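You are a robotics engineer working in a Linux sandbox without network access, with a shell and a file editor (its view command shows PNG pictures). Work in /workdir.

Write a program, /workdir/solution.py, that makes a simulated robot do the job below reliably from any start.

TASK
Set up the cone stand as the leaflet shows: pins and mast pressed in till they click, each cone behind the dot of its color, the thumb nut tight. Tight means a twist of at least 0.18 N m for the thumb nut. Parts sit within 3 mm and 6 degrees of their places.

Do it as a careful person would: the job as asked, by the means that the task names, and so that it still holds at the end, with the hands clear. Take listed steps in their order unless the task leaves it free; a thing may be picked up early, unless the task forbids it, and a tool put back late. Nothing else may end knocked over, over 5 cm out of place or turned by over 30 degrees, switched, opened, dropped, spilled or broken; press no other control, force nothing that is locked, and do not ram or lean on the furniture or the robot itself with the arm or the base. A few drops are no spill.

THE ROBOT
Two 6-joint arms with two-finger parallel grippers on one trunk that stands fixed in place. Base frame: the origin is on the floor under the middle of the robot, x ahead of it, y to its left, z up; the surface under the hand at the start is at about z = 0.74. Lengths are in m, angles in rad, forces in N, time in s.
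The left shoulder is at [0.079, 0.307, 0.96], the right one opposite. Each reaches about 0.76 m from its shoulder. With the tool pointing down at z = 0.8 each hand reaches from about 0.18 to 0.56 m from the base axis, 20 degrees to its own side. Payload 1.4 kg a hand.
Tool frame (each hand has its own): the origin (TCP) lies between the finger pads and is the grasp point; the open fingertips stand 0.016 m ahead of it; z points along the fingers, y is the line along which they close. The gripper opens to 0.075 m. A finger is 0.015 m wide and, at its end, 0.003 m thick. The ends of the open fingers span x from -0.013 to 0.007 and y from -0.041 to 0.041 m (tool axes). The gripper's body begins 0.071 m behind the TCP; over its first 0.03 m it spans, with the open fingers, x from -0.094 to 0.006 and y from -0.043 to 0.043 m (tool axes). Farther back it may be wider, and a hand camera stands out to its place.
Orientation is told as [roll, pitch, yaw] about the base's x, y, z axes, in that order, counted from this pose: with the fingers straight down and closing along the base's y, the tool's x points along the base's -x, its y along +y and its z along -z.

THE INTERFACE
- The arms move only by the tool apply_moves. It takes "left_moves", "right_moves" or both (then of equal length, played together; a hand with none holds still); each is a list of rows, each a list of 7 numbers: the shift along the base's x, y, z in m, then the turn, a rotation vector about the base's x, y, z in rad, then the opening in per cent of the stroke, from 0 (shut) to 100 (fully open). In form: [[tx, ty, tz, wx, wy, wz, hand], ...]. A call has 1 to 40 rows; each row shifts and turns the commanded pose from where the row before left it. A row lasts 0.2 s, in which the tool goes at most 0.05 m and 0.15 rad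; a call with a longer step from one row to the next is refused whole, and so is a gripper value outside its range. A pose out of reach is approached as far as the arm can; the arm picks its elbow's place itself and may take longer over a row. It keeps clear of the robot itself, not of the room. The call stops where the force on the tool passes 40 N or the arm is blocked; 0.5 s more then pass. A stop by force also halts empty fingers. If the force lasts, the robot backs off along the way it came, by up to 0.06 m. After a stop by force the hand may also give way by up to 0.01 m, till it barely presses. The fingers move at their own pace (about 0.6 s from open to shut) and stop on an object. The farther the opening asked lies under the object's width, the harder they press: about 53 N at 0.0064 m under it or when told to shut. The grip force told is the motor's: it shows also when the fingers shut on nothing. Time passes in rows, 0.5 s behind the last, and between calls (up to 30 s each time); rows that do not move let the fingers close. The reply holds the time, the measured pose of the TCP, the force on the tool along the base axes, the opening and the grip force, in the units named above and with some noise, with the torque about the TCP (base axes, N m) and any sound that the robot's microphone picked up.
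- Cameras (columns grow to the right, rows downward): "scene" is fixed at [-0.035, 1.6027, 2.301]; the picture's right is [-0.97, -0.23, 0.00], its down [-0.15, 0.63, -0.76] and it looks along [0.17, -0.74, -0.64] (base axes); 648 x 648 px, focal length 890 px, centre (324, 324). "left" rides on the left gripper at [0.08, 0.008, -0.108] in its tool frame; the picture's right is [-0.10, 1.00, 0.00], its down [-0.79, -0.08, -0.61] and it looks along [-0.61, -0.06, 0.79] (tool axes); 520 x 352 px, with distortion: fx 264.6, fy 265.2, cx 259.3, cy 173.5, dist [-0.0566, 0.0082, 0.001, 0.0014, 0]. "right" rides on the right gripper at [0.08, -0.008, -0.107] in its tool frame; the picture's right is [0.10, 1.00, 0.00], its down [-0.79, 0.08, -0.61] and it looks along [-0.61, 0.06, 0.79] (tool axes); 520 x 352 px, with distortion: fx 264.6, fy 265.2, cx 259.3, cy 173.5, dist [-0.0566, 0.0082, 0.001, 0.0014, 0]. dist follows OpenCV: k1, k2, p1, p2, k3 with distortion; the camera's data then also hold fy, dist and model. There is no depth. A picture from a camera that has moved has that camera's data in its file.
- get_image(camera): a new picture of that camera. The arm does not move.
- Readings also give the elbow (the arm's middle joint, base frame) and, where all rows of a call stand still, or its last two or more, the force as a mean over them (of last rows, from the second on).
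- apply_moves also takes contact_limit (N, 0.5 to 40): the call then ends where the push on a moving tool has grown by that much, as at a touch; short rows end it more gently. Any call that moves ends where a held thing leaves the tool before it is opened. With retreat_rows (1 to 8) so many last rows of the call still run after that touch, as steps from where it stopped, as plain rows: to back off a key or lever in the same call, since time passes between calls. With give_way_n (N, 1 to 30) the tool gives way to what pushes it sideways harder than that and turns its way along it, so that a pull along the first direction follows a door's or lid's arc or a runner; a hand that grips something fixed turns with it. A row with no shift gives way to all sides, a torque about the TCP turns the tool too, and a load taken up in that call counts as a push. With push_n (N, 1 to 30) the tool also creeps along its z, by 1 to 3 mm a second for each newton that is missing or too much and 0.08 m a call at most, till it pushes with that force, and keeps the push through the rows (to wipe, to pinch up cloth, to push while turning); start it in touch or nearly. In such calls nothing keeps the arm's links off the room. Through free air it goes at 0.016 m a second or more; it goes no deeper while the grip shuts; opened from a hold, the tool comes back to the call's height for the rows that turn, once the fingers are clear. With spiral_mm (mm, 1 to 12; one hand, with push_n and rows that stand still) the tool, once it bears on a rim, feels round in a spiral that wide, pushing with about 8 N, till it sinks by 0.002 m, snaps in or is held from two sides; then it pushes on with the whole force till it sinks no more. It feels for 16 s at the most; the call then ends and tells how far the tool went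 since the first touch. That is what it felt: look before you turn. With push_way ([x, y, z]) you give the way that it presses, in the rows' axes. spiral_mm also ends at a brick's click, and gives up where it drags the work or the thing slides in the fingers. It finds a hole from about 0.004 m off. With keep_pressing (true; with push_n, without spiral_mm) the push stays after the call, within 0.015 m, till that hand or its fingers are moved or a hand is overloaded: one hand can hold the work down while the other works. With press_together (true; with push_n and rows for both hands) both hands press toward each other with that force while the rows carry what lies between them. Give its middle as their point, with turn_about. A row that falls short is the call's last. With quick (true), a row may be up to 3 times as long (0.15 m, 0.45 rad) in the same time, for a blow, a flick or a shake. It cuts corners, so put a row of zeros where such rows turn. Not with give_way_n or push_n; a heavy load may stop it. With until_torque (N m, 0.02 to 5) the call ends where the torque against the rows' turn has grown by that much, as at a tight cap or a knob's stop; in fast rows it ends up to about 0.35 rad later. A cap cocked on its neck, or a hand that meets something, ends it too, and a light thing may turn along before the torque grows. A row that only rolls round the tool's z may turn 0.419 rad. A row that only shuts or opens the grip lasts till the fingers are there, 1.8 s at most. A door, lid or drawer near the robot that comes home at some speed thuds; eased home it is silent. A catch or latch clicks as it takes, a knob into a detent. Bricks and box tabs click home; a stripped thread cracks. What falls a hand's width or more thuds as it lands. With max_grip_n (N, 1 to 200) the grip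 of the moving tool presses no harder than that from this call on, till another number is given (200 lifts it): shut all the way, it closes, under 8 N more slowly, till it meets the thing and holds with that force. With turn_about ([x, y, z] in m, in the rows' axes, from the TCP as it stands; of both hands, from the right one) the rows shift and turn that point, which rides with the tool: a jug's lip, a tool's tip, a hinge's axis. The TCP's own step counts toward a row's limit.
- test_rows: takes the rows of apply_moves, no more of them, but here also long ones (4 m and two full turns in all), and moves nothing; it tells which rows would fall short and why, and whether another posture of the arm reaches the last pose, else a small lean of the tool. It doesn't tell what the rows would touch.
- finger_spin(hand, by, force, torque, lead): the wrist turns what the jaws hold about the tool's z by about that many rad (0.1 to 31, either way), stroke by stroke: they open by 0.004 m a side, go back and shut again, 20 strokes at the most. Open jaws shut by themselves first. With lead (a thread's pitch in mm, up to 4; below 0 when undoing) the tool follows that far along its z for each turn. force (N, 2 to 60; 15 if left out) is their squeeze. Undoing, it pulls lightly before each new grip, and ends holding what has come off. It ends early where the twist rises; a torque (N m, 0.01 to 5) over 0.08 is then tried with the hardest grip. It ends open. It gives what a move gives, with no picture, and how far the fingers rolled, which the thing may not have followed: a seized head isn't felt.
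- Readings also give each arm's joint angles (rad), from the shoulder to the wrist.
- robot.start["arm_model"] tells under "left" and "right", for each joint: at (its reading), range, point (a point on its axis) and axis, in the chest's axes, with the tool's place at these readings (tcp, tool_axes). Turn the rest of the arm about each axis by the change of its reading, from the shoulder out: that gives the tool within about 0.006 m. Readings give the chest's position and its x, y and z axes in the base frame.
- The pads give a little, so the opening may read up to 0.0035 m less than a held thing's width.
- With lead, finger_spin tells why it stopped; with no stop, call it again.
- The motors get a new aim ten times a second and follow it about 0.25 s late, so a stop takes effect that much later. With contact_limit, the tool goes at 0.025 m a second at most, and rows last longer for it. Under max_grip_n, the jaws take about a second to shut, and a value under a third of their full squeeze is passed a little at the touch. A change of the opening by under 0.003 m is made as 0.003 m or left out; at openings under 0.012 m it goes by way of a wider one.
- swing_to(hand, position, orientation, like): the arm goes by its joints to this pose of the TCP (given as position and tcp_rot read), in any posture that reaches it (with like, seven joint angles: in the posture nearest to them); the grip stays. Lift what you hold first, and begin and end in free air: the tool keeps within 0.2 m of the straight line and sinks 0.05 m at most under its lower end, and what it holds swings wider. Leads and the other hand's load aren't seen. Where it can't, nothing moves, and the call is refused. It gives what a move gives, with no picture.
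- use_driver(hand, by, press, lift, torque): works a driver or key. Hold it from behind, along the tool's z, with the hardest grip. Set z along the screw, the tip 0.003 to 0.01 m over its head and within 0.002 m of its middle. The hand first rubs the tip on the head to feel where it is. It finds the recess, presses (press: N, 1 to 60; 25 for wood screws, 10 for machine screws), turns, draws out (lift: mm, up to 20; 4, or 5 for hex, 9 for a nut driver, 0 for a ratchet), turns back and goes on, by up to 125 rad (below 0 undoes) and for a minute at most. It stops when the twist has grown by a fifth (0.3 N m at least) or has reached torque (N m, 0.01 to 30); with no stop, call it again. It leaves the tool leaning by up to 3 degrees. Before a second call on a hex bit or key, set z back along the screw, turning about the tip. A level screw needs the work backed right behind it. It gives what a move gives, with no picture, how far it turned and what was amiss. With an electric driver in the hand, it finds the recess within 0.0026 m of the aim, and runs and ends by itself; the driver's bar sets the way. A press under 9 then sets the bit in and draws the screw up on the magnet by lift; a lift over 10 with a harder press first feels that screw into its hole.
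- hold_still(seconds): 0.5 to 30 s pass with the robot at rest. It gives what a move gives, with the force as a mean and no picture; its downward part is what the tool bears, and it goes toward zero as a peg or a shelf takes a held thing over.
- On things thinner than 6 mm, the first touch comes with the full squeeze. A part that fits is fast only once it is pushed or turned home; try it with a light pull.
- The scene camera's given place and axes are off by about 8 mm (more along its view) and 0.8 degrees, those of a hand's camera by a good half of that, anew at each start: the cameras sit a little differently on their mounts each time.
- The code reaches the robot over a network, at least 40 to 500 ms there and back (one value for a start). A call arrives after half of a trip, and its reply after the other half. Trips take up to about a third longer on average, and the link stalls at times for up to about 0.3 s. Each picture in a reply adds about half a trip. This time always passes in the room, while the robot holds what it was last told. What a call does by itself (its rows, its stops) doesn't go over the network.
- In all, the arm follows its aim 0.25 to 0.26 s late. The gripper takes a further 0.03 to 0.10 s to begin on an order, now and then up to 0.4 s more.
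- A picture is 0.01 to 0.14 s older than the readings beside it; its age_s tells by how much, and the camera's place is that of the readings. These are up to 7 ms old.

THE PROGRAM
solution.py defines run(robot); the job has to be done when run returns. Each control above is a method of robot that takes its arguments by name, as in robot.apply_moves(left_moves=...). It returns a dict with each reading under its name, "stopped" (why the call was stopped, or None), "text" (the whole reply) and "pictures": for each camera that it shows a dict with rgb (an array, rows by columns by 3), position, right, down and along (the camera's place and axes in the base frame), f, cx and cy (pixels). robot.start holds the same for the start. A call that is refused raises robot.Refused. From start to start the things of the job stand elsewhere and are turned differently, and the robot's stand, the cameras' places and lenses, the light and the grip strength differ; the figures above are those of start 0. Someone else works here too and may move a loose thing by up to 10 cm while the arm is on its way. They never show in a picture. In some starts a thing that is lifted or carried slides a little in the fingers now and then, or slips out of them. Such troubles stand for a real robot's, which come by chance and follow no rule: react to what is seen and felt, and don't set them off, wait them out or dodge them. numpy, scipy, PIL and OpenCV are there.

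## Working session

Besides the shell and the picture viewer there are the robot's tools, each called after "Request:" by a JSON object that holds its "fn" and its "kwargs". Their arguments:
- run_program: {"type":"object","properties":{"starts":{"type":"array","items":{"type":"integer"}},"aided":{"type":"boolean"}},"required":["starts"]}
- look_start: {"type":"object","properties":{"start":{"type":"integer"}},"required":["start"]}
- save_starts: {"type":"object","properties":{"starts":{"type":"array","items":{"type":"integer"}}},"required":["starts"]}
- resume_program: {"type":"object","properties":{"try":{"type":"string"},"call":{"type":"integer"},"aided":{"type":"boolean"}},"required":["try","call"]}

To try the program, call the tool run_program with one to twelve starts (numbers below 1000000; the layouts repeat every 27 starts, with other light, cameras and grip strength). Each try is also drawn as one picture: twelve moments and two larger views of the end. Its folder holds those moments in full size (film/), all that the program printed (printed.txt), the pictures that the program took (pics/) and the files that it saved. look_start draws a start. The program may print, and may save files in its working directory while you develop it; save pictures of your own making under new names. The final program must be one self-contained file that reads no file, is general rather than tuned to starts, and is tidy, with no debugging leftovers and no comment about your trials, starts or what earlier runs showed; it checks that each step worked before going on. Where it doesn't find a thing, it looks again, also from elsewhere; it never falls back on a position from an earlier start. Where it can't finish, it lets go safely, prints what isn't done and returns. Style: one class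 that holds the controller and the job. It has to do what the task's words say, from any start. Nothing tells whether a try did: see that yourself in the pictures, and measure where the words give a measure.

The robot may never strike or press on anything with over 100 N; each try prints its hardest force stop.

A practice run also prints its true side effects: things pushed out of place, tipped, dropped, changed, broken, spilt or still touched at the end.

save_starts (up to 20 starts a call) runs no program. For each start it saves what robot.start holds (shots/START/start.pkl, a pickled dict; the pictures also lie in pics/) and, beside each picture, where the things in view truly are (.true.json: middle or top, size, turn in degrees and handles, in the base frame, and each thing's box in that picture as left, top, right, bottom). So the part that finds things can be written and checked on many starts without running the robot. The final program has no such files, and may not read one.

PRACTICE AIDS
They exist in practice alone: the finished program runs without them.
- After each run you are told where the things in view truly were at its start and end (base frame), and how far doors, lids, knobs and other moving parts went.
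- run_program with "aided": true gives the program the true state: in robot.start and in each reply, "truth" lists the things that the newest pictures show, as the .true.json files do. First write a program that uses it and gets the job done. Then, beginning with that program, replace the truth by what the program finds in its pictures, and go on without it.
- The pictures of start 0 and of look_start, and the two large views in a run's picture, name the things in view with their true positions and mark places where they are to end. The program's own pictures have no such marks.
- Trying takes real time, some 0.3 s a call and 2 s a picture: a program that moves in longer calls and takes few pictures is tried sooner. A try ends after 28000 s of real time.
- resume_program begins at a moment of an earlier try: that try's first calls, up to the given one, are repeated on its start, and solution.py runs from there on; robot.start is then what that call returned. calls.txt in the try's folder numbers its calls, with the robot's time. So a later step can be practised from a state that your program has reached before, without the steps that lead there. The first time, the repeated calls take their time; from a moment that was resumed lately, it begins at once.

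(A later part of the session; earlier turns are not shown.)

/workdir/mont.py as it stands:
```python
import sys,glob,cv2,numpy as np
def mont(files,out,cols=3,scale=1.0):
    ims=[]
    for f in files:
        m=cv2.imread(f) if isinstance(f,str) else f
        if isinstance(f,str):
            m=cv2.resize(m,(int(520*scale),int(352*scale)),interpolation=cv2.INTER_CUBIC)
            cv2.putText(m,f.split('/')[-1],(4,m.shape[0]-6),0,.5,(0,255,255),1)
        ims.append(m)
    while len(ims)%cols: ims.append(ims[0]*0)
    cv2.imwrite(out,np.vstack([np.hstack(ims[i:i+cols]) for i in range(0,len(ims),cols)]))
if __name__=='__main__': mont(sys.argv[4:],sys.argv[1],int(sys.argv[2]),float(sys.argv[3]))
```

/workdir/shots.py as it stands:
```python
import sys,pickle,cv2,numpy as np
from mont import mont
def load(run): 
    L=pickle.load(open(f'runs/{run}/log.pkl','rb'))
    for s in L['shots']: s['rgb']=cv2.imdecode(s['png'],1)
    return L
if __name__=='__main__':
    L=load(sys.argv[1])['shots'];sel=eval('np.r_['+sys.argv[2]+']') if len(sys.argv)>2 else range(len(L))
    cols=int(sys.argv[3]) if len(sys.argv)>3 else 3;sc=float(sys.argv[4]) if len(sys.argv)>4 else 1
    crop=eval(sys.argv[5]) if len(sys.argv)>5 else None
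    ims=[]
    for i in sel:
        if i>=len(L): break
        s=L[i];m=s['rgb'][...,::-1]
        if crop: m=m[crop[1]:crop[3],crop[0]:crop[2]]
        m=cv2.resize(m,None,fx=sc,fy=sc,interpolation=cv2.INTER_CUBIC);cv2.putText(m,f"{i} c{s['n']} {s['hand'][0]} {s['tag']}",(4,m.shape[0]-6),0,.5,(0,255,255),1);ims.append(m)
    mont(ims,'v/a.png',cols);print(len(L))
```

Request:
{"fn": "run_program", "kwargs": {"starts": [0,1], "aided": true}}

```text
start 0: the program ran to its end; ended at 99 s after 66 calls; force stops 0; side effects: none; picture: runs/017_start0/film.png
truly, at the start (base frame, m): cone stand base middle [0.456, -0.08, 0.762], turned -90.0 degrees; cone holder middle [0.365, 0.287, 0.763], turned -61.0 degrees; yellow thread cone middle [0.487, -0.445, 0.791], turned -176.0 degrees; cone holder middle [0.308, -0.07, 0.755], turned 138.0 degrees; green thread cone middle [0.391, -0.284, 0.791], turned -74.0 degrees; cone holder middle [0.366, 0.202, 0.763], turned 81.0 degrees; red thread cone middle [0.401, -0.452, 0.791], turned -87.0 degrees; cone holder middle [0.272, 0.222, 0.762], turned 167.0 degrees; blue thread cone middle [0.483, -0.317, 0.791], turned 115.0 degrees; thread guide bar middle [0.304, -0.442, 0.756], turned 95.0 degrees; spool pin middle [0.426, 0.324, 0.793], turned -86.0 degrees; spool pin middle [0.43, 0.264, 0.793], turned -86.0 degrees; spool pin middle [0.434, 0.204, 0.793], turned -86.0 degrees; spool pin middle [0.438, 0.145, 0.793], turned -86.0 degrees; square mast middle [0.509, 0.27, 0.843], turned -86.0 degrees; thumb nut middle [0.511, 0.17, 0.755], turned -86.0 degrees
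truly, at the end (base frame, m): cone stand base middle [0.456, -0.08, 0.762], turned -90.0 degrees; cone holder middle [0.365, 0.287, 0.763], turned -61.0 degrees; yellow thread cone middle [0.487, -0.445, 0.791], turned -176.0 degrees; cone holder middle [0.308, -0.07, 0.755], turned 138.0 degrees; green thread cone middle [0.391, -0.284, 0.791], turned -74.0 degrees; cone holder middle [0.366, 0.202, 0.763], turned 81.0 degrees; red thread cone middle [0.401, -0.452, 0.791], turned -87.0 degrees; cone holder middle [0.272, 0.222, 0.762], turned 167.0 degrees; blue thread cone middle [0.483, -0.317, 0.791], turned 115.0 degrees; thread guide bar middle [0.304, -0.442, 0.756], turned 95.0 degrees; spool pin middle [0.426, 0.324, 0.793], turned -86.0 degrees; spool pin middle [0.43, 0.264, 0.793], turned -86.0 degrees; spool pin middle [0.434, 0.204, 0.793], turned -86.0 degrees; spool pin middle [0.438, 0.145, 0.793], turned -86.0 degrees; square mast middle [0.509, 0.27, 0.843], turned -86.0 degrees; thumb nut middle [0.511, 0.17, 0.755], turned -86.0 degrees
high 3
high 3
14
low 3
low 3
base [454.6 -85.1 740. ] yaw -0.5 tilt 0.0 ['yellow', 'green', 'red', 'blue']
   truth cone stand base [0.456, -0.08, 0.762] -90.0 0 [0.74, 0.785]

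start 1: the program ran to its end; ended at 111 s after 72 calls; force stops 0; side effects: none; picture: runs/017_start1/film.png
truly, at the start (base frame, m): cone stand base middle [0.493, -0.142, 0.762], turned -87.0 degrees; cone holder middle [0.348, 0.267, 0.763], turned 160.0 degrees; yellow thread cone middle [0.57, -0.498, 0.791], turned 94.0 degrees; cone holder middle [0.628, 0.099, 0.759], turned -57.0 degrees; green thread cone middle [0.464, -0.377, 0.791], turned -89.0 degrees; cone holder middle [0.447, 0.268, 0.763], turned -83.0 degrees; red thread cone middle [0.455, -0.512, 0.791], turned -89.0 degrees; cone holder middle [0.358, 0.037, 0.761], turned -32.0 degrees; blue thread cone middle [0.546, -0.377, 0.791], turned -3.0 degrees; thread guide bar middle [0.37, -0.453, 0.756], turned -89.0 degrees; spool pin middle [0.499, 0.268, 0.793], turned -92.0 degrees; spool pin middle [0.497, 0.208, 0.793], turned -92.0 degrees; spool pin middle [0.494, 0.148, 0.793], turned -92.0 degrees; spool pin middle [0.492, 0.088, 0.793], turned -92.0 degrees; square mast middle [0.577, 0.205, 0.843], turned -92.0 degrees; thumb nut middle [0.568, 0.105, 0.755], turned -92.0 degrees
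truly, at the end (base frame, m): cone stand base middle [0.493, -0.142, 0.762], turned -87.0 degrees; cone holder middle [0.348, 0.267, 0.763], turned 160.0 degrees; yellow thread cone middle [0.57, -0.498, 0.791], turned 94.0 degrees; cone holder middle [0.628, 0.099, 0.759], turned -57.0 degrees; green thread cone middle [0.464, -0.377, 0.791], turned -89.0 degrees; cone holder middle [0.447, 0.268, 0.763], turned -83.0 degrees; red thread cone middle [0.455, -0.512, 0.791], turned -89.0 degrees; cone holder middle [0.358, 0.037, 0.761], turned -32.0 degrees; blue thread cone middle [0.546, -0.377, 0.791], turned -3.0 degrees; thread guide bar middle [0.37, -0.453, 0.756], turned -89.0 degrees; spool pin middle [0.499, 0.268, 0.793], turned -92.0 degrees; spool pin middle [0.497, 0.208, 0.793], turned -92.0 degrees; spool pin middle [0.494, 0.148, 0.793], turned -92.0 degrees; spool pin middle [0.492, 0.088, 0.793], turned -92.0 degrees; square mast middle [0.577, 0.205, 0.843], turned -92.0 degrees; thumb nut middle [0.568, 0.105, 0.755], turned -92.0 degrees
high 3
high 3
15
low 3
low 3
base [ 494.7 -146.2  740. ] yaw 2.5 tilt 0.0 ['yellow', 'green', 'red', 'blue']
   truth cone stand base [0.493, -0.142, 0.762] -87.0 0 [0.74, 0.785]
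```

```bash
cd /workdir; ls -la runs/017_start0; python3 shots.py 017_start1 "4:12" 3 1
```

```text
total 9232
drwxr-xr-x  4 agent agent    4096 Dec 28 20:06 .
drwxr-xr-x 19 agent agent    4096 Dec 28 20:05 ..
-rw-r--r--  1 agent agent    1376 Jan  1  1970 calls.txt
drwxr-xr-x  2 agent agent    4096 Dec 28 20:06 film
-rw-r--r--  1 agent agent 1086844 Jan  1  1970 film.png
-rw-r--r--  1 agent agent 8287768 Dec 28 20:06 log.pkl
drwxr-xr-x  2 agent agent    4096 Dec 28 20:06 pics
-rw-r--r--  1 agent agent     176 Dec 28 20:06 printed.txt
-rw-r--r--  1 agent agent   49143 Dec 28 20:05 solution.py
33
```

View /workdir/v/a.png

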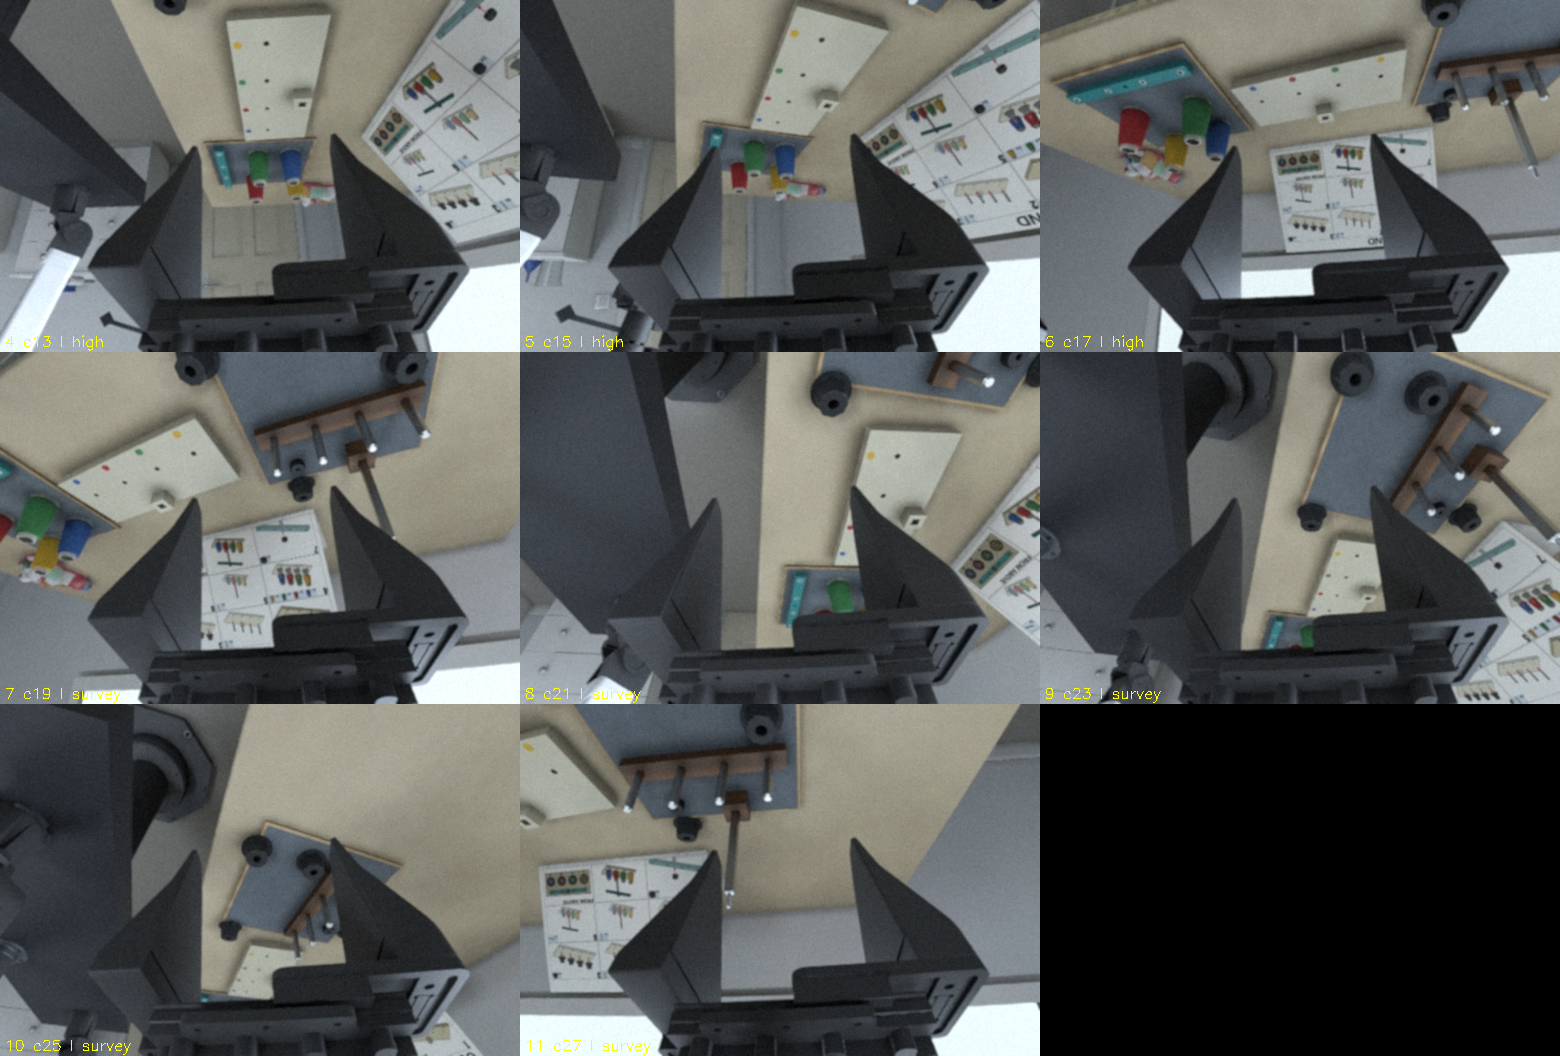

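Request:
{"fn": "run_program", "kwargs": {"starts": [2,3,5,6,9,10,13,15,19,21,23,26], "aided": true}}

```text
start 2: the program ran to its end; ended at 108 s after 66 calls; force stops 0; side effects: none; picture: runs/018_start2/film.png
truly, at the start (base frame, m): cone stand base middle [0.432, 0.064, 0.762], turned -84.0 degrees; cone holder middle [0.332, 0.592, 0.755], turned 135.0 degrees; yellow thread cone middle [0.521, -0.329, 0.791], turned -73.0 degrees; cone holder middle [0.467, 0.538, 0.76], turned -71.0 degrees; green thread cone middle [0.411, -0.17, 0.791], turned -90.0 degrees; cone holder middle [0.286, 0.162, 0.755], turned -144.0 degrees; red thread cone middle [0.401, -0.305, 0.791], turned -90.0 degrees; cone holder middle [0.375, 0.323, 0.763], turned -14.0 degrees; blue thread cone middle [0.489, -0.147, 0.791], turned -118.0 degrees; thread guide bar middle [0.275, -0.132, 0.755], turned -81.0 degrees; spool pin middle [0.436, 0.475, 0.793], turned -90.0 degrees; spool pin middle [0.436, 0.415, 0.793], turned -90.0 degrees; spool pin middle [0.436, 0.355, 0.793], turned -90.0 degrees; spool pin middle [0.436, 0.295, 0.793], turned -90.0 degrees; square mast middle [0.516, 0.415, 0.843], turned -90.0 degrees; thumb nut middle [0.511, 0.315, 0.755], turned -90.0 degrees
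truly, at the end (base frame, m): cone stand base middle [0.432, 0.064, 0.762], turned -84.0 degrees; cone holder middle [0.332, 0.592, 0.755], turned 135.0 degrees; yellow thread cone middle [0.521, -0.329, 0.791], turned -73.0 degrees; green thread cone middle [0.411, -0.17, 0.791], turned -90.0 degrees; cone holder middle [0.286, 0.162, 0.755], turned -144.0 degrees; red thread cone middle [0.401, -0.305, 0.791], turned -90.0 degrees; cone holder middle [0.375, 0.323, 0.763], turned -14.0 degrees; blue thread cone middle [0.489, -0.147, 0.791], turned -118.0 degrees; thread guide bar middle [0.275, -0.132, 0.755], turned -81.0 degrees; square mast middle [0.516, 0.415, 0.843], turned -90.0 degrees; cone stand pin parts board middle [0.416, 0.385, 0.759], turned -90.0 degrees; leaflet middle [0.701, 0.104, 0.873], turned -94.0 degrees; cone stand thread parts board middle [0.416, -0.245, 0.744], turned -90.0 degrees
high 3
high 3
15
low 3
low 3
base [417.7  78.2 740. ] yaw 8.7 tilt 0.0 ['yellow', 'green', 'red', 'blue']
   truth cone stand base [0.432, 0.064, 0.762] -84.0 0 [0.74, 0.785]

start 3: the program ran to its end; ended at 108 s after 66 calls; force stops 0; side effects: none; picture: runs/018_start3/film.png
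truly, at the start (base frame, m): cone stand base middle [0.406, -0.08, 0.762], turned -90.0 degrees; cone holder middle [0.299, 0.412, 0.76], turned 101.0 degrees; yellow thread cone middle [0.44, -0.485, 0.791], turned 39.0 degrees; cone holder middle [0.378, 0.391, 0.761], turned -92.0 degrees; green thread cone middle [0.372, -0.339, 0.791], turned -20.0 degrees; cone holder middle [0.26, 0.312, 0.763], turned -64.0 degrees; red thread cone middle [0.35, -0.456, 0.791], turned -90.0 degrees; cone holder middle [0.242, -0.029, 0.755], turned -20.0 degrees; blue thread cone middle [0.461, -0.333, 0.791], turned -23.0 degrees; thread guide bar middle [0.328, -0.249, 0.752], turned -180.0 degrees; spool pin middle [0.41, 0.333, 0.793], turned -99.0 degrees; spool pin middle [0.401, 0.273, 0.793], turned -99.0 degrees; spool pin middle [0.392, 0.214, 0.793], turned -99.0 degrees; spool pin middle [0.383, 0.155, 0.793], turned -99.0 degrees; square mast middle [0.48, 0.261, 0.843], turned -99.0 degrees; thumb nut middle [0.474, 0.145, 0.755], turned 129.0 degrees
truly, at the end (base frame, m): cone stand base middle [0.406, -0.08, 0.762], turned -90.0 degrees; cone holder middle [0.299, 0.412, 0.76], turned 101.0 degrees; yellow thread cone middle [0.44, -0.485, 0.791], turned 39.0 degrees; cone holder middle [0.378, 0.391, 0.761], turned -92.0 degrees; green thread cone middle [0.372, -0.339, 0.791], turned -20.0 degrees; cone holder middle [0.26, 0.312, 0.763], turned -64.0 degrees; red thread cone middle [0.35, -0.456, 0.791], turned -90.0 degrees; cone holder middle [0.242, -0.029, 0.755], turned -20.0 degrees; blue thread cone middle [0.461, -0.333, 0.791], turned -23.0 degrees; thread guide bar middle [0.328, -0.249, 0.752], turned -180.0 degrees; spool pin middle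 [0.383, 0.155, 0.793], turned -99.0 degrees; square mast middle [0.48, 0.261, 0.843], turned -99.0 degrees; leaflet middle [0.653, -0.042, 0.873], turned -89.0 degrees; cone stand pin parts board middle [0.377, 0.247, 0.759], turned -99.0 degrees; cone stand thread parts board middle [0.365, -0.396, 0.744], turned -90.0 degrees
high 3
high 3
15
low 3
low 3
base [409.5 -87.2 740. ] yaw -1.2 tilt 0.0 ['yellow', 'green', 'red', 'blue']
   truth cone stand base [0.406, -0.08, 0.762] -90.0 0 [0.74, 0.785]

start 5: the program ran to its end; ended at 128 s after 66 calls; force stops 0; side effects: none; picture: runs/018_start5/film.png
truly, at the start (base frame, m): cone stand base middle [0.417, -0.026, 0.762], turned -93.0 degrees; cone holder middle [0.285, 0.28, 0.763], turned 42.0 degrees; yellow thread cone middle [0.436, -0.424, 0.791], turned -92.0 degrees; cone holder middle [0.277, 0.204, 0.763], turned -177.0 degrees; green thread cone middle [0.35, -0.277, 0.791], turned -92.0 degrees; cone holder middle [0.218, 0.396, 0.76], turned -2.0 degrees; red thread cone middle [0.336, -0.411, 0.791], turned -92.0 degrees; cone holder middle [0.63, 0.249, 0.755], turned -13.0 degrees; blue thread cone middle [0.462, -0.247, 0.791], turned -155.0 degrees; thread guide bar middle [0.238, -0.242, 0.756], turned -91.0 degrees; spool pin middle [0.386, 0.375, 0.793], turned -90.0 degrees; spool pin middle [0.386, 0.315, 0.793], turned -90.0 degrees; spool pin middle [0.386, 0.255, 0.793], turned -90.0 degrees; spool pin middle [0.386, 0.195, 0.793], turned -90.0 degrees; square mast middle [0.466, 0.315, 0.843], turned -90.0 degrees; thumb nut middle [0.451, 0.202, 0.755], turned 150.0 degrees
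truly, at the end (base frame, m): cone stand base middle [0.417, -0.026, 0.762], turned -93.0 degrees; cone holder middle [0.285, 0.28, 0.763], turned 42.0 degrees; yellow thread cone middle [0.436, -0.424, 0.791], turned -92.0 degrees; cone holder middle [0.277, 0.204, 0.763], turned -177.0 degrees; green thread cone middle [0.35, -0.277, 0.791], turned -92.0 degrees; cone holder middle [0.218, 0.396, 0.76], turned -2.0 degrees; red thread cone middle [0.336, -0.411, 0.791], turned -92.0 degrees; cone holder middle [0.63, 0.249, 0.755], turned -13.0 degrees; blue thread cone middle [0.462, -0.247, 0.791], turned -155.0 degrees; thread guide bar middle [0.238, -0.242, 0.756], turned -91.0 degrees; spool pin middle [0.386, 0.375, 0.793], turned -90.0 degrees; spool pin middle [0.386, 0.315, 0.793], turned -90.0 degrees; spool pin middle [0.386, 0.255, 0.793], turned -90.0 degrees; spool pin middle [0.386, 0.195, 0.793], turned -90.0 degrees; square mast middle [0.466, 0.315, 0.843], turned -90.0 degrees; cone stand pin parts board middle [0.366, 0.285, 0.759], turned -90.0 degrees
high 3
high 3
15
low 3
low 3
base [410. -34. 740.] yaw -3.6 tilt 0.0 ['yellow', 'green', 'red', 'blue']
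   truth cone stand base [0.417, -0.026, 0.762] -93.0 0 [0.74, 0.785]

start 6: the program ran to its end; ended at 128 s after 66 calls; force stops 0; side effects: none; picture: runs/018_start6/film.png
truly, at the start (base frame, m): cone stand base middle [0.406, 0.02, 0.762], turned -90.0 degrees; cone holder middle [0.229, 0.504, 0.755], turned -150.0 degrees; yellow thread cone middle [0.457, -0.376, 0.791], turned 76.0 degrees; cone holder middle [0.266, 0.053, 0.755], turned -160.0 degrees; green thread cone middle [0.361, -0.222, 0.791], turned -90.0 degrees; cone holder middle [0.253, 0.271, 0.763], turned -123.0 degrees; red thread cone middle [0.35, -0.357, 0.791], turned -90.0 degrees; cone holder middle [0.533, 0.358, 0.755], turned -143.0 degrees; blue thread cone middle [0.473, -0.264, 0.791], turned 64.0 degrees; thread guide bar middle [0.213, -0.387, 0.753], turned 101.0 degrees; spool pin middle [0.386, 0.425, 0.793], turned -90.0 degrees; spool pin middle [0.386, 0.365, 0.793], turned -90.0 degrees; spool pin middle [0.386, 0.305, 0.793], turned -90.0 degrees; spool pin middle [0.386, 0.245, 0.793], turned -90.0 degrees; square mast middle [0.466, 0.365, 0.843], turned -90.0 degrees; thumb nut middle [0.461, 0.265, 0.755], turned -90.0 degrees
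truly, at the end (base frame, m): cone stand base middle [0.406, 0.02, 0.762], turned -90.0 degrees; cone holder middle [0.229, 0.504, 0.755], turned -150.0 degrees; yellow thread cone middle [0.457, -0.376, 0.791], turned 76.0 degrees; cone holder middle [0.266, 0.053, 0.755], turned -160.0 degrees; green thread cone middle [0.361, -0.222, 0.791], turned -90.0 degrees; cone holder middle [0.253, 0.271, 0.763], turned -123.0 degrees; red thread cone middle [0.35, -0.357, 0.791], turned -90.0 degrees; cone holder middle [0.533, 0.358, 0.755], turned -143.0 degrees; blue thread cone middle [0.473, -0.264, 0.791], turned 64.0 degrees; thread guide bar middle [0.213, -0.387, 0.753], turned 101.0 degrees; spool pin middle [0.386, 0.425, 0.793], turned -90.0 degrees; spool pin middle [0.386, 0.365, 0.793], turned -90.0 degrees; spool pin middle [0.386, 0.305, 0.793], turned -90.0 degrees; spool pin middle [0.386, 0.245, 0.793], turned -90.0 degrees; square mast middle [0.466, 0.365, 0.843], turned -90.0 degrees; thumb nut middle [0.461, 0.265, 0.755], turned -90.0 degrees
high 3
high 3
14
low 3
low 3
base [405.7   4.8 740. ] yaw -2.4 tilt 0.0 ['yellow', 'green', 'red', 'blue']
   truth cone stand base [0.406, 0.02, 0.762] -90.0 0 [0.74, 0.785]

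start 9: the program ran to its end; ended at 109 s after 66 calls; force stops 0; side effects: none; picture: runs/018_start9/film.png
truly, at the start (base frame, m): cone stand base middle [0.436, -0.027, 0.762], turned -96.0 degrees; cone holder middle [0.313, 0.497, 0.755], turned 125.0 degrees; yellow thread cone middle [0.529, -0.417, 0.791], turned -71.0 degrees; cone holder middle [0.286, 0.293, 0.763], turned -169.0 degrees; green thread cone middle [0.414, -0.251, 0.791], turned -105.0 degrees; cone holder middle [0.287, 0.088, 0.755], turned -126.0 degrees; red thread cone middle [0.419, -0.404, 0.791], turned -85.0 degrees; cone holder middle [0.686, 0.305, 0.755], turned 139.0 degrees; blue thread cone middle [0.513, -0.284, 0.791], turned -85.0 degrees; thread guide bar middle [0.323, -0.437, 0.756], turned 87.0 degrees; spool pin middle [0.436, 0.375, 0.793], turned -90.0 degrees; spool pin middle [0.436, 0.315, 0.793], turned -90.0 degrees; spool pin middle [0.436, 0.255, 0.793], turned -90.0 degrees; spool pin middle [0.436, 0.195, 0.793], turned -90.0 degrees; square mast middle [0.516, 0.315, 0.843], turned -90.0 degrees; thumb nut middle [0.524, 0.213, 0.755], turned -26.0 degrees
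truly, at the end (base frame, m): cone stand base middle [0.436, -0.027, 0.762], turned -96.0 degrees; cone holder middle [0.313, 0.497, 0.755], turned 125.0 degrees; yellow thread cone middle [0.529, -0.417, 0.791], turned -71.0 degrees; cone holder middle [0.286, 0.293, 0.763], turned -169.0 degrees; green thread cone middle [0.414, -0.251, 0.791], turned -105.0 degrees; cone holder middle [0.287, 0.088, 0.755], turned -126.0 degrees; red thread cone middle [0.419, -0.404, 0.791], turned -85.0 degrees; cone holder middle [0.686, 0.305, 0.755], turned 139.0 degrees; blue thread cone middle [0.513, -0.284, 0.791], turned -85.0 degrees; thread guide bar middle [0.323, -0.437, 0.756], turned 87.0 degrees; square mast middle [0.516, 0.315, 0.843], turned -90.0 degrees; cone stand pin parts board middle [0.416, 0.285, 0.759], turned -90.0 degrees; leaflet middle [0.707, -0.005, 0.873], turned -88.0 degrees; cone stand thread parts board middle [0.428, -0.342, 0.744], turned -85.0 degrees
high 3
high 3
15
low 3
low 3
base [428.9 -21.5 740. ] yaw -5.1 tilt 0.0 ['yellow', 'green', 'red', 'blue']
   truth cone stand base [0.436, -0.027, 0.762] -96.0 0 [0.74, 0.785]

start 10: the program ran to its end; ended at 121 s after 66 calls; force stops 0; side effects: none; picture: runs/018_start10/film.png
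truly, at the start (base frame, m): cone stand base middle [0.414, 0.006, 0.762], turned -89.0 degrees; cone holder middle [0.236, 0.521, 0.755], turned 116.0 degrees; yellow thread cone middle [0.454, -0.371, 0.791], turned -91.0 degrees; cone holder middle [0.23, 0.077, 0.755], turned 36.0 degrees; green thread cone middle [0.348, -0.215, 0.791], turned 114.0 degrees; cone holder middle [0.281, 0.219, 0.763], turned -179.0 degrees; red thread cone middle [0.354, -0.359, 0.791], turned -91.0 degrees; cone holder middle [0.358, 0.541, 0.755], turned 16.0 degrees; blue thread cone middle [0.479, -0.205, 0.791], turned 26.0 degrees; thread guide bar middle [0.234, -0.098, 0.753], turned 106.0 degrees; spool pin middle [0.402, 0.416, 0.793], turned -89.0 degrees; spool pin middle [0.403, 0.356, 0.793], turned -89.0 degrees; spool pin middle [0.404, 0.296, 0.793], turned -89.0 degrees; spool pin middle [0.405, 0.236, 0.793], turned -89.0 degrees; square mast middle [0.483, 0.358, 0.843], turned -89.0 degrees; thumb nut middle [0.48, 0.258, 0.755], turned -89.0 degrees
truly, at the end (base frame, m): cone stand base middle [0.414, 0.006, 0.762], turned -89.0 degrees; yellow thread cone middle [0.454, -0.371, 0.791], turned -91.0 degrees; cone holder middle [0.23, 0.077, 0.755], turned 36.0 degrees; green thread cone middle [0.348, -0.215, 0.791], turned 114.0 degrees; cone holder middle [0.281, 0.219, 0.763], turned -179.0 degrees; red thread cone middle [0.354, -0.359, 0.791], turned -91.0 degrees; cone holder middle [0.358, 0.541, 0.755], turned 16.0 degrees; blue thread cone middle [0.479, -0.205, 0.791], turned 26.0 degrees; thread guide bar middle [0.234, -0.098, 0.753], turned 106.0 degrees; spool pin middle [0.402, 0.416, 0.793], turned -89.0 degrees; spool pin middle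 [0.403, 0.356, 0.793], turned -89.0 degrees; square mast middle [0.483, 0.358, 0.843], turned -89.0 degrees; leaflet middle [0.682, 0.058, 0.873], turned -91.0 degrees; cone stand pin parts board middle [0.384, 0.326, 0.759], turned -89.0 degrees; cone stand thread parts board middle [0.37, -0.3, 0.744], turned -91.0 degrees; doll quilt middle [0.591, -0.532, 0.759], its own corners [[0.567, -0.574, 0.741], [0.502, -0.521, 0.741], [0.723, -0.532, 0.741], [0.675, -0.647, 0.741]], 26% lying open
high 3
high 3
15
low 3
low 3
base [410.3   1.2 740. ] yaw 1.5 tilt 0.0 ['yellow', 'green', 'red', 'blue']
   truth cone stand base [0.414, 0.006, 0.762] -89.0 0 [0.74, 0.785]

start 13: the program ran to its end; ended at 112 s after 68 calls; force stops 0; side effects: none; picture: runs/018_start13/film.png
truly, at the start (base frame, m): cone stand base middle [0.551, -0.037, 0.762], turned -90.0 degrees; cone holder middle [0.527, 0.444, 0.76], turned -133.0 degrees; yellow thread cone middle [0.601, -0.415, 0.791], turned -90.0 degrees; cone holder middle [0.36, 0.337, 0.759], turned 109.0 degrees; green thread cone middle [0.511, -0.27, 0.791], turned -90.0 degrees; cone holder middle [0.667, 0.273, 0.759], turned -87.0 degrees; red thread cone middle [0.501, -0.405, 0.791], turned -90.0 degrees; cone holder middle [0.418, -0.113, 0.755], turned 131.0 degrees; blue thread cone middle [0.608, -0.275, 0.791], turned 167.0 degrees; thread guide bar middle [0.359, -0.323, 0.748], turned 89.0 degrees; spool pin middle [0.548, 0.379, 0.793], turned -101.0 degrees; spool pin middle [0.537, 0.32, 0.793], turned -101.0 degrees; spool pin middle [0.526, 0.261, 0.793], turned -101.0 degrees; spool pin middle [0.515, 0.202, 0.793], turned -101.0 degrees; square mast middle [0.616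, 0.305, 0.843], turned -101.0 degrees; thumb nut middle [0.592, 0.208, 0.755], turned -101.0 degrees
truly, at the end (base frame, m): cone stand base middle [0.551, -0.037, 0.762], turned -90.0 degrees; yellow thread cone middle [0.601, -0.415, 0.791], turned -90.0 degrees; cone holder middle [0.36, 0.337, 0.759], turned 109.0 degrees; green thread cone middle [0.511, -0.27, 0.791], turned -90.0 degrees; cone holder middle [0.667, 0.273, 0.759], turned -87.0 degrees; red thread cone middle [0.501, -0.405, 0.791], turned -90.0 degrees; cone holder middle [0.418, -0.113, 0.755], turned 131.0 degrees; blue thread cone middle [0.608, -0.275, 0.791], turned 167.0 degrees; thread guide bar middle [0.359, -0.323, 0.748], turned 89.0 degrees; spool pin middle [0.548, 0.379, 0.793], turned -101.0 degrees; square mast middle [0.616, 0.305, 0.843], turned -101.0 degrees; cone stand pin parts board middle [0.512, 0.294, 0.759], turned -101.0 degrees; cone stand thread parts board middle [0.516, -0.345, 0.744], turned -90.0 degrees; leaflet middle [0.86, -0.013, 0.873], turned -78.0 degrees
high 3
high 3
15
low 3
low 3
base [548.2 -32.  740. ] yaw 1.2 tilt 0.0 ['yellow', 'green', 'red', 'blue']
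   truth cone stand base [0.551, -0.037, 0.762] -90.0 0 [0.74, 0.785]

start 15: the program ran to its end; ended at 14 s after 11 calls; force stops 0; side effects: none; picture: runs/018_start15/film.png
truly, at the start (base frame, m): cone stand base middle [0.567, -0.076, 0.762], turned -88.0 degrees; cone holder middle [0.507, 0.468, 0.755], turned 81.0 degrees; yellow thread cone middle [0.62, -0.428, 0.791], turned 114.0 degrees; cone holder middle [0.463, 0.241, 0.763], turned -9.0 degrees; green thread cone middle [0.545, -0.318, 0.791], turned -93.0 degrees; cone holder middle [0.743, 0.249, 0.755], turned 92.0 degrees; red thread cone middle [0.527, -0.452, 0.791], turned -93.0 degrees; cone holder middle [0.471, 0.125, 0.763], turned -109.0 degrees; blue thread cone middle [0.638, -0.281, 0.791], turned 125.0 degrees; thread guide bar middle [0.433, -0.5, 0.756], turned 78.0 degrees; spool pin middle [0.536, 0.325, 0.793], turned -90.0 degrees; spool pin middle [0.536, 0.265, 0.793], turned -90.0 degrees; spool pin middle [0.536, 0.205, 0.793], turned -90.0 degrees; spool pin middle [0.536, 0.145, 0.793], turned -90.0 degrees; square mast middle [0.616, 0.265, 0.843], turned -90.0 degrees; thumb nut middle [0.594, 0.164, 0.755], turned 119.0 degrees
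truly, at the end (base frame, m): cone stand base middle [0.567, -0.076, 0.762], turned -88.0 degrees; cone holder middle [0.507, 0.468, 0.755], turned 81.0 degrees; yellow thread cone middle [0.62, -0.428, 0.791], turned 114.0 degrees; cone holder middle [0.463, 0.241, 0.763], turned -9.0 degrees; green thread cone middle [0.545, -0.318, 0.791], turned -93.0 degrees; cone holder middle [0.743, 0.249, 0.755], turned 92.0 degrees; red thread cone middle [0.527, -0.452, 0.791], turned -93.0 degrees; cone holder middle [0.471, 0.125, 0.763], turned -109.0 degrees; blue thread cone middle [0.638, -0.281, 0.791], turned 125.0 degrees; thread guide bar middle [0.433, -0.5, 0.756], turned 78.0 degrees; spool pin middle [0.536, 0.325, 0.793], turned -90.0 degrees; spool pin middle [0.536, 0.265, 0.793], turned -90.0 degrees; spool pin middle [0.536, 0.205, 0.793], turned -90.0 degrees; spool pin middle [0.536, 0.145, 0.793], turned -90.0 degrees; square mast middle [0.616, 0.265, 0.843], turned -90.0 degrees; thumb nut middle [0.594, 0.164, 0.755], turned 119.0 degrees
Traceback (most recent call last):
  File "solution.py", line 992, in run
    try: experiment(s)
         ~~~~~~~~~~^^^
  File "solution.py", line 1003, in experiment
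    s.tag = 'first'; s.first_sight(hand)
                     ~~~~~~~~~~~~~^^^^^^
  File "solution.py", line 896, in first_sight
    raise RuntimeError(f'the {hand.name} camera does not find the base')
RuntimeError: the left camera does not find the base

start 19: the program ran to its end; ended at 13 s after 11 calls; force stops 0; side effects: none; picture: runs/018_start19/film.png
truly, at the start (base frame, m): cone stand base middle [0.57, -0.073, 0.762], turned -93.0 degrees; cone holder middle [0.452, 0.162, 0.763], turned -156.0 degrees; yellow thread cone middle [0.559, -0.44, 0.791], turned 42.0 degrees; cone holder middle [0.702, 0.04, 0.755], turned 145.0 degrees; green thread cone middle [0.472, -0.281, 0.791], turned -164.0 degrees; cone holder middle [0.37, -0.006, 0.755], turned 85.0 degrees; red thread cone middle [0.477, -0.463, 0.791], turned -88.0 degrees; cone holder middle [0.382, -0.165, 0.755], turned -70.0 degrees; blue thread cone middle [0.563, -0.308, 0.791], turned -110.0 degrees; thread guide bar middle [0.378, -0.454, 0.756], turned -90.0 degrees; spool pin middle [0.536, 0.325, 0.793], turned -90.0 degrees; spool pin middle [0.536, 0.265, 0.793], turned -90.0 degrees; spool pin middle [0.536, 0.205, 0.793], turned -90.0 degrees; spool pin middle [0.536, 0.145, 0.793], turned -90.0 degrees; square mast middle [0.616, 0.265, 0.843], turned -90.0 degrees; thumb nut middle [0.611, 0.165, 0.755], turned -90.0 degrees
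truly, at the end (base frame, m): cone stand base middle [0.57, -0.073, 0.762], turned -93.0 degrees; cone holder middle [0.452, 0.162, 0.763], turned -156.0 degrees; yellow thread cone middle [0.559, -0.44, 0.791], turned 42.0 degrees; cone holder middle [0.702, 0.04, 0.755], turned 145.0 degrees; green thread cone middle [0.472, -0.281, 0.791], turned -164.0 degrees; cone holder middle [0.37, -0.006, 0.755], turned 85.0 degrees; red thread cone middle [0.477, -0.463, 0.791], turned -88.0 degrees; cone holder middle [0.382, -0.165, 0.755], turned -70.0 degrees; blue thread cone middle [0.563, -0.308, 0.791], turned -110.0 degrees; thread guide bar middle [0.378, -0.454, 0.756], turned -90.0 degrees; spool pin middle [0.536, 0.325, 0.793], turned -90.0 degrees; spool pin middle [0.536, 0.265, 0.793], turned -90.0 degrees; spool pin middle [0.536, 0.205, 0.793], turned -90.0 degrees; spool pin middle [0.536, 0.145, 0.793], turned -90.0 degrees; square mast middle [0.616, 0.265, 0.843], turned -90.0 degrees; thumb nut middle [0.611, 0.165, 0.755], turned -90.0 degrees
Traceback (most recent call last):
  File "solution.py", line 992, in run
    try: experiment(s)
         ~~~~~~~~~~^^^
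  File "solution.py", line 1003, in experiment
    s.tag = 'first'; s.first_sight(hand)
                     ~~~~~~~~~~~~~^^^^^^
  File "solution.py", line 896, in first_sight
    raise RuntimeError(f'the {hand.name} camera does not find the base')
RuntimeError: the left camera does not find the base

start 21: the program ran to its end; ended at 114 s after 66 calls; force stops 0; side effects: none; picture: runs/018_start21/film.png
truly, at the start (base frame, m): cone stand base middle [0.502, 0.076, 0.762], turned -85.0 degrees; cone holder middle [0.34, 0.176, 0.755], turned -177.0 degrees; yellow thread cone middle [0.557, -0.328, 0.791], turned -93.0 degrees; cone holder middle [0.601, 0.607, 0.755], turned 99.0 degrees; green thread cone middle [0.474, -0.179, 0.791], turned -93.0 degrees; cone holder middle [0.367, -0.023, 0.755], turned -102.0 degrees; red thread cone middle [0.458, -0.313, 0.791], turned -93.0 degrees; cone holder middle [0.598, 0.507, 0.763], turned 43.0 degrees; blue thread cone middle [0.575, -0.147, 0.791], turned -39.0 degrees; thread guide bar middle [0.416, -0.237, 0.756], turned -179.0 degrees; spool pin middle [0.486, 0.475, 0.793], turned -90.0 degrees; spool pin middle [0.486, 0.415, 0.793], turned -90.0 degrees; spool pin middle [0.486, 0.355, 0.793], turned -90.0 degrees; spool pin middle [0.486, 0.295, 0.793], turned -90.0 degrees; square mast middle [0.566, 0.415, 0.843], turned -90.0 degrees; thumb nut middle [0.561, 0.315, 0.755], turned -90.0 degrees
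truly, at the end (base frame, m): cone stand base middle [0.502, 0.076, 0.762], turned -85.0 degrees; cone holder middle [0.34, 0.176, 0.755], turned -177.0 degrees; yellow thread cone middle [0.557, -0.328, 0.791], turned -93.0 degrees; cone holder middle [0.601, 0.607, 0.755], turned 99.0 degrees; green thread cone middle [0.474, -0.179, 0.791], turned -93.0 degrees; cone holder middle [0.367, -0.023, 0.755], turned -102.0 degrees; red thread cone middle [0.458, -0.313, 0.791], turned -93.0 degrees; cone holder middle [0.598, 0.507, 0.763], turned 43.0 degrees; blue thread cone middle [0.575, -0.147, 0.791], turned -39.0 degrees; thread guide bar middle [0.416, -0.237, 0.756], turned -179.0 degrees; spool pin middle [0.486, 0.475, 0.793], turned -90.0 degrees; spool pin middle [0.486, 0.415, 0.793], turned -90.0 degrees; spool pin middle [0.486, 0.355, 0.793], turned -90.0 degrees; spool pin middle [0.486, 0.295, 0.793], turned -90.0 degrees; square mast middle [0.566, 0.415, 0.843], turned -90.0 degrees; thumb nut middle [0.561, 0.315, 0.755], turned -90.0 degrees
high 3
high 3
15
low 3
low 3
base [502.6  71.5 740. ] yaw 4.6 tilt 0.0 ['yellow', 'green', 'red', 'blue']
   truth cone stand base [0.502, 0.076, 0.762] -85.0 0 [0.74, 0.785]

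start 23: the program ran to its end; ended at 106 s after 66 calls; force stops 0; side effects: none; picture: runs/018_start23/film.png
truly, at the start (base frame, m): cone stand base middle [0.515, 0.015, 0.762], turned -96.0 degrees; yellow thread cone middle [0.58, -0.333, 0.791], turned -64.0 degrees; cone holder middle [0.364, 0.489, 0.76], turned -49.0 degrees; green thread cone middle [0.471, -0.217, 0.791], turned -89.0 degrees; cone holder middle [0.593, 0.417, 0.763], turned 85.0 degrees; red thread cone middle [0.465, -0.352, 0.791], turned -89.0 degrees; cone holder middle [0.409, 0.279, 0.763], turned 103.0 degrees; blue thread cone middle [0.556, -0.221, 0.791], turned -80.0 degrees; thread guide bar middle [0.348, -0.27, 0.756], turned -68.0 degrees; spool pin middle [0.486, 0.425, 0.793], turned -90.0 degrees; spool pin middle [0.486, 0.365, 0.793], turned -90.0 degrees; spool pin middle [0.486, 0.305, 0.793], turned -90.0 degrees; spool pin middle [0.486, 0.245, 0.793], turned -90.0 degrees; square mast middle [0.566, 0.365, 0.843], turned -90.0 degrees; thumb nut middle [0.561, 0.265, 0.755], turned -90.0 degrees; cone stand thread parts board middle [0.478, -0.292, 0.744], turned -89.0 degrees
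truly, at the end (base frame, m): cone stand base middle [0.515, 0.015, 0.762], turned -96.0 degrees; cone holder middle [0.63, 0.219, 0.755], turned 168.0 degrees; yellow thread cone middle [0.58, -0.333, 0.791], turned -64.0 degrees; cone holder middle [0.364, 0.489, 0.76], turned -49.0 degrees; green thread cone middle [0.471, -0.217, 0.791], turned -89.0 degrees; cone holder middle [0.593, 0.417, 0.763], turned 85.0 degrees; red thread cone middle [0.465, -0.352, 0.791], turned -89.0 degrees; cone holder middle [0.409, 0.279, 0.763], turned 103.0 degrees; blue thread cone middle [0.556, -0.221, 0.791], turned -80.0 degrees; thread guide bar middle [0.348, -0.27, 0.756], turned -68.0 degrees; spool pin middle [0.486, 0.425, 0.793], turned -90.0 degrees; spool pin middle [0.486, 0.365, 0.793], turned -90.0 degrees; spool pin middle [0.486, 0.305, 0.793], turned -90.0 degrees; square mast middle [0.566, 0.365, 0.843], turned -90.0 degrees; cone stand pin parts board middle [0.466, 0.335, 0.759], turned -90.0 degrees; leaflet middle [0.789, -0.013, 0.873], turned -90.0 degrees
high 3
high 3
14
low 3
low 3
base [518.3   8.2 740. ] yaw -7.5 tilt 0.0 ['yellow', 'green', 'red', 'blue']
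   truth cone stand base [0.515, 0.015, 0.762] -96.0 0 [0.74, 0.785]

start 26: the program ran to its end; ended at 104 s after 66 calls; force stops 0; side effects: none; picture: runs/018_start26/film.png
truly, at the start (base frame, m): cone stand base middle [0.416, -0.029, 0.762], turned -86.0 degrees; cone holder middle [0.244, 0.188, 0.763], turned 82.0 degrees; yellow thread cone middle [0.438, -0.412, 0.791], turned -91.0 degrees; cone holder middle [0.223, 0.291, 0.761], turned 114.0 degrees; green thread cone middle [0.34, -0.258, 0.791], turned 18.0 degrees; cone holder middle [0.276, -0.098, 0.755], turned 79.0 degrees; red thread cone middle [0.339, -0.4, 0.791], turned -91.0 degrees; cone holder middle [0.266, -0.009, 0.755], turned 145.0 degrees; blue thread cone middle [0.447, -0.243, 0.791], turned -116.0 degrees; thread guide bar middle [0.215, -0.273, 0.755], turned -84.0 degrees; spool pin middle [0.383, 0.385, 0.793], turned -87.0 degrees; spool pin middle [0.386, 0.325, 0.793], turned -87.0 degrees; spool pin middle [0.39, 0.265, 0.793], turned -87.0 degrees; spool pin middle [0.393, 0.205, 0.793], turned -87.0 degrees; square mast middle [0.466, 0.33, 0.843], turned -87.0 degrees; thumb nut middle [0.467, 0.229, 0.755], turned -87.0 degrees
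truly, at the end (base frame, m): cone stand base middle [0.416, -0.029, 0.762], turned -86.0 degrees; cone holder middle [0.244, 0.188, 0.763], turned 82.0 degrees; yellow thread cone middle [0.438, -0.412, 0.791], turned -91.0 degrees; cone holder middle [0.223, 0.291, 0.761], turned 114.0 degrees; green thread cone middle [0.34, -0.258, 0.791], turned 18.0 degrees; cone holder middle [0.276, -0.098, 0.755], turned 79.0 degrees; red thread cone middle [0.339, -0.4, 0.791], turned -91.0 degrees; cone holder middle [0.266, -0.009, 0.755], turned 145.0 degrees; blue thread cone middle [0.447, -0.243, 0.791], turned -116.0 degrees; thread guide bar middle [0.215, -0.273, 0.755], turned -84.0 degrees; spool pin middle [0.383, 0.385, 0.793], turned -87.0 degrees; spool pin middle [0.386, 0.325, 0.793], turned -87.0 degrees; spool pin middle [0.39, 0.265, 0.793], turned -87.0 degrees; spool pin middle [0.393, 0.205, 0.793], turned -87.0 degrees; thumb nut middle [0.467, 0.229, 0.755], turned -87.0 degrees; cone stand pin parts board middle [0.368, 0.294, 0.759], turned -87.0 degrees
high 3
high 3
13
low 3
low 3
base [404.5 -21.8 740. ] yaw 4.9 tilt 0.0 ['yellow', 'green', 'red', 'blue']
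   truth cone stand base [0.416, -0.029, 0.762] -86.0 0 [0.74, 0.785]
```

```bash
cd /workdir; python3 shots.py 018_start15 "0:4" 2 1.4
```

```text
4
```

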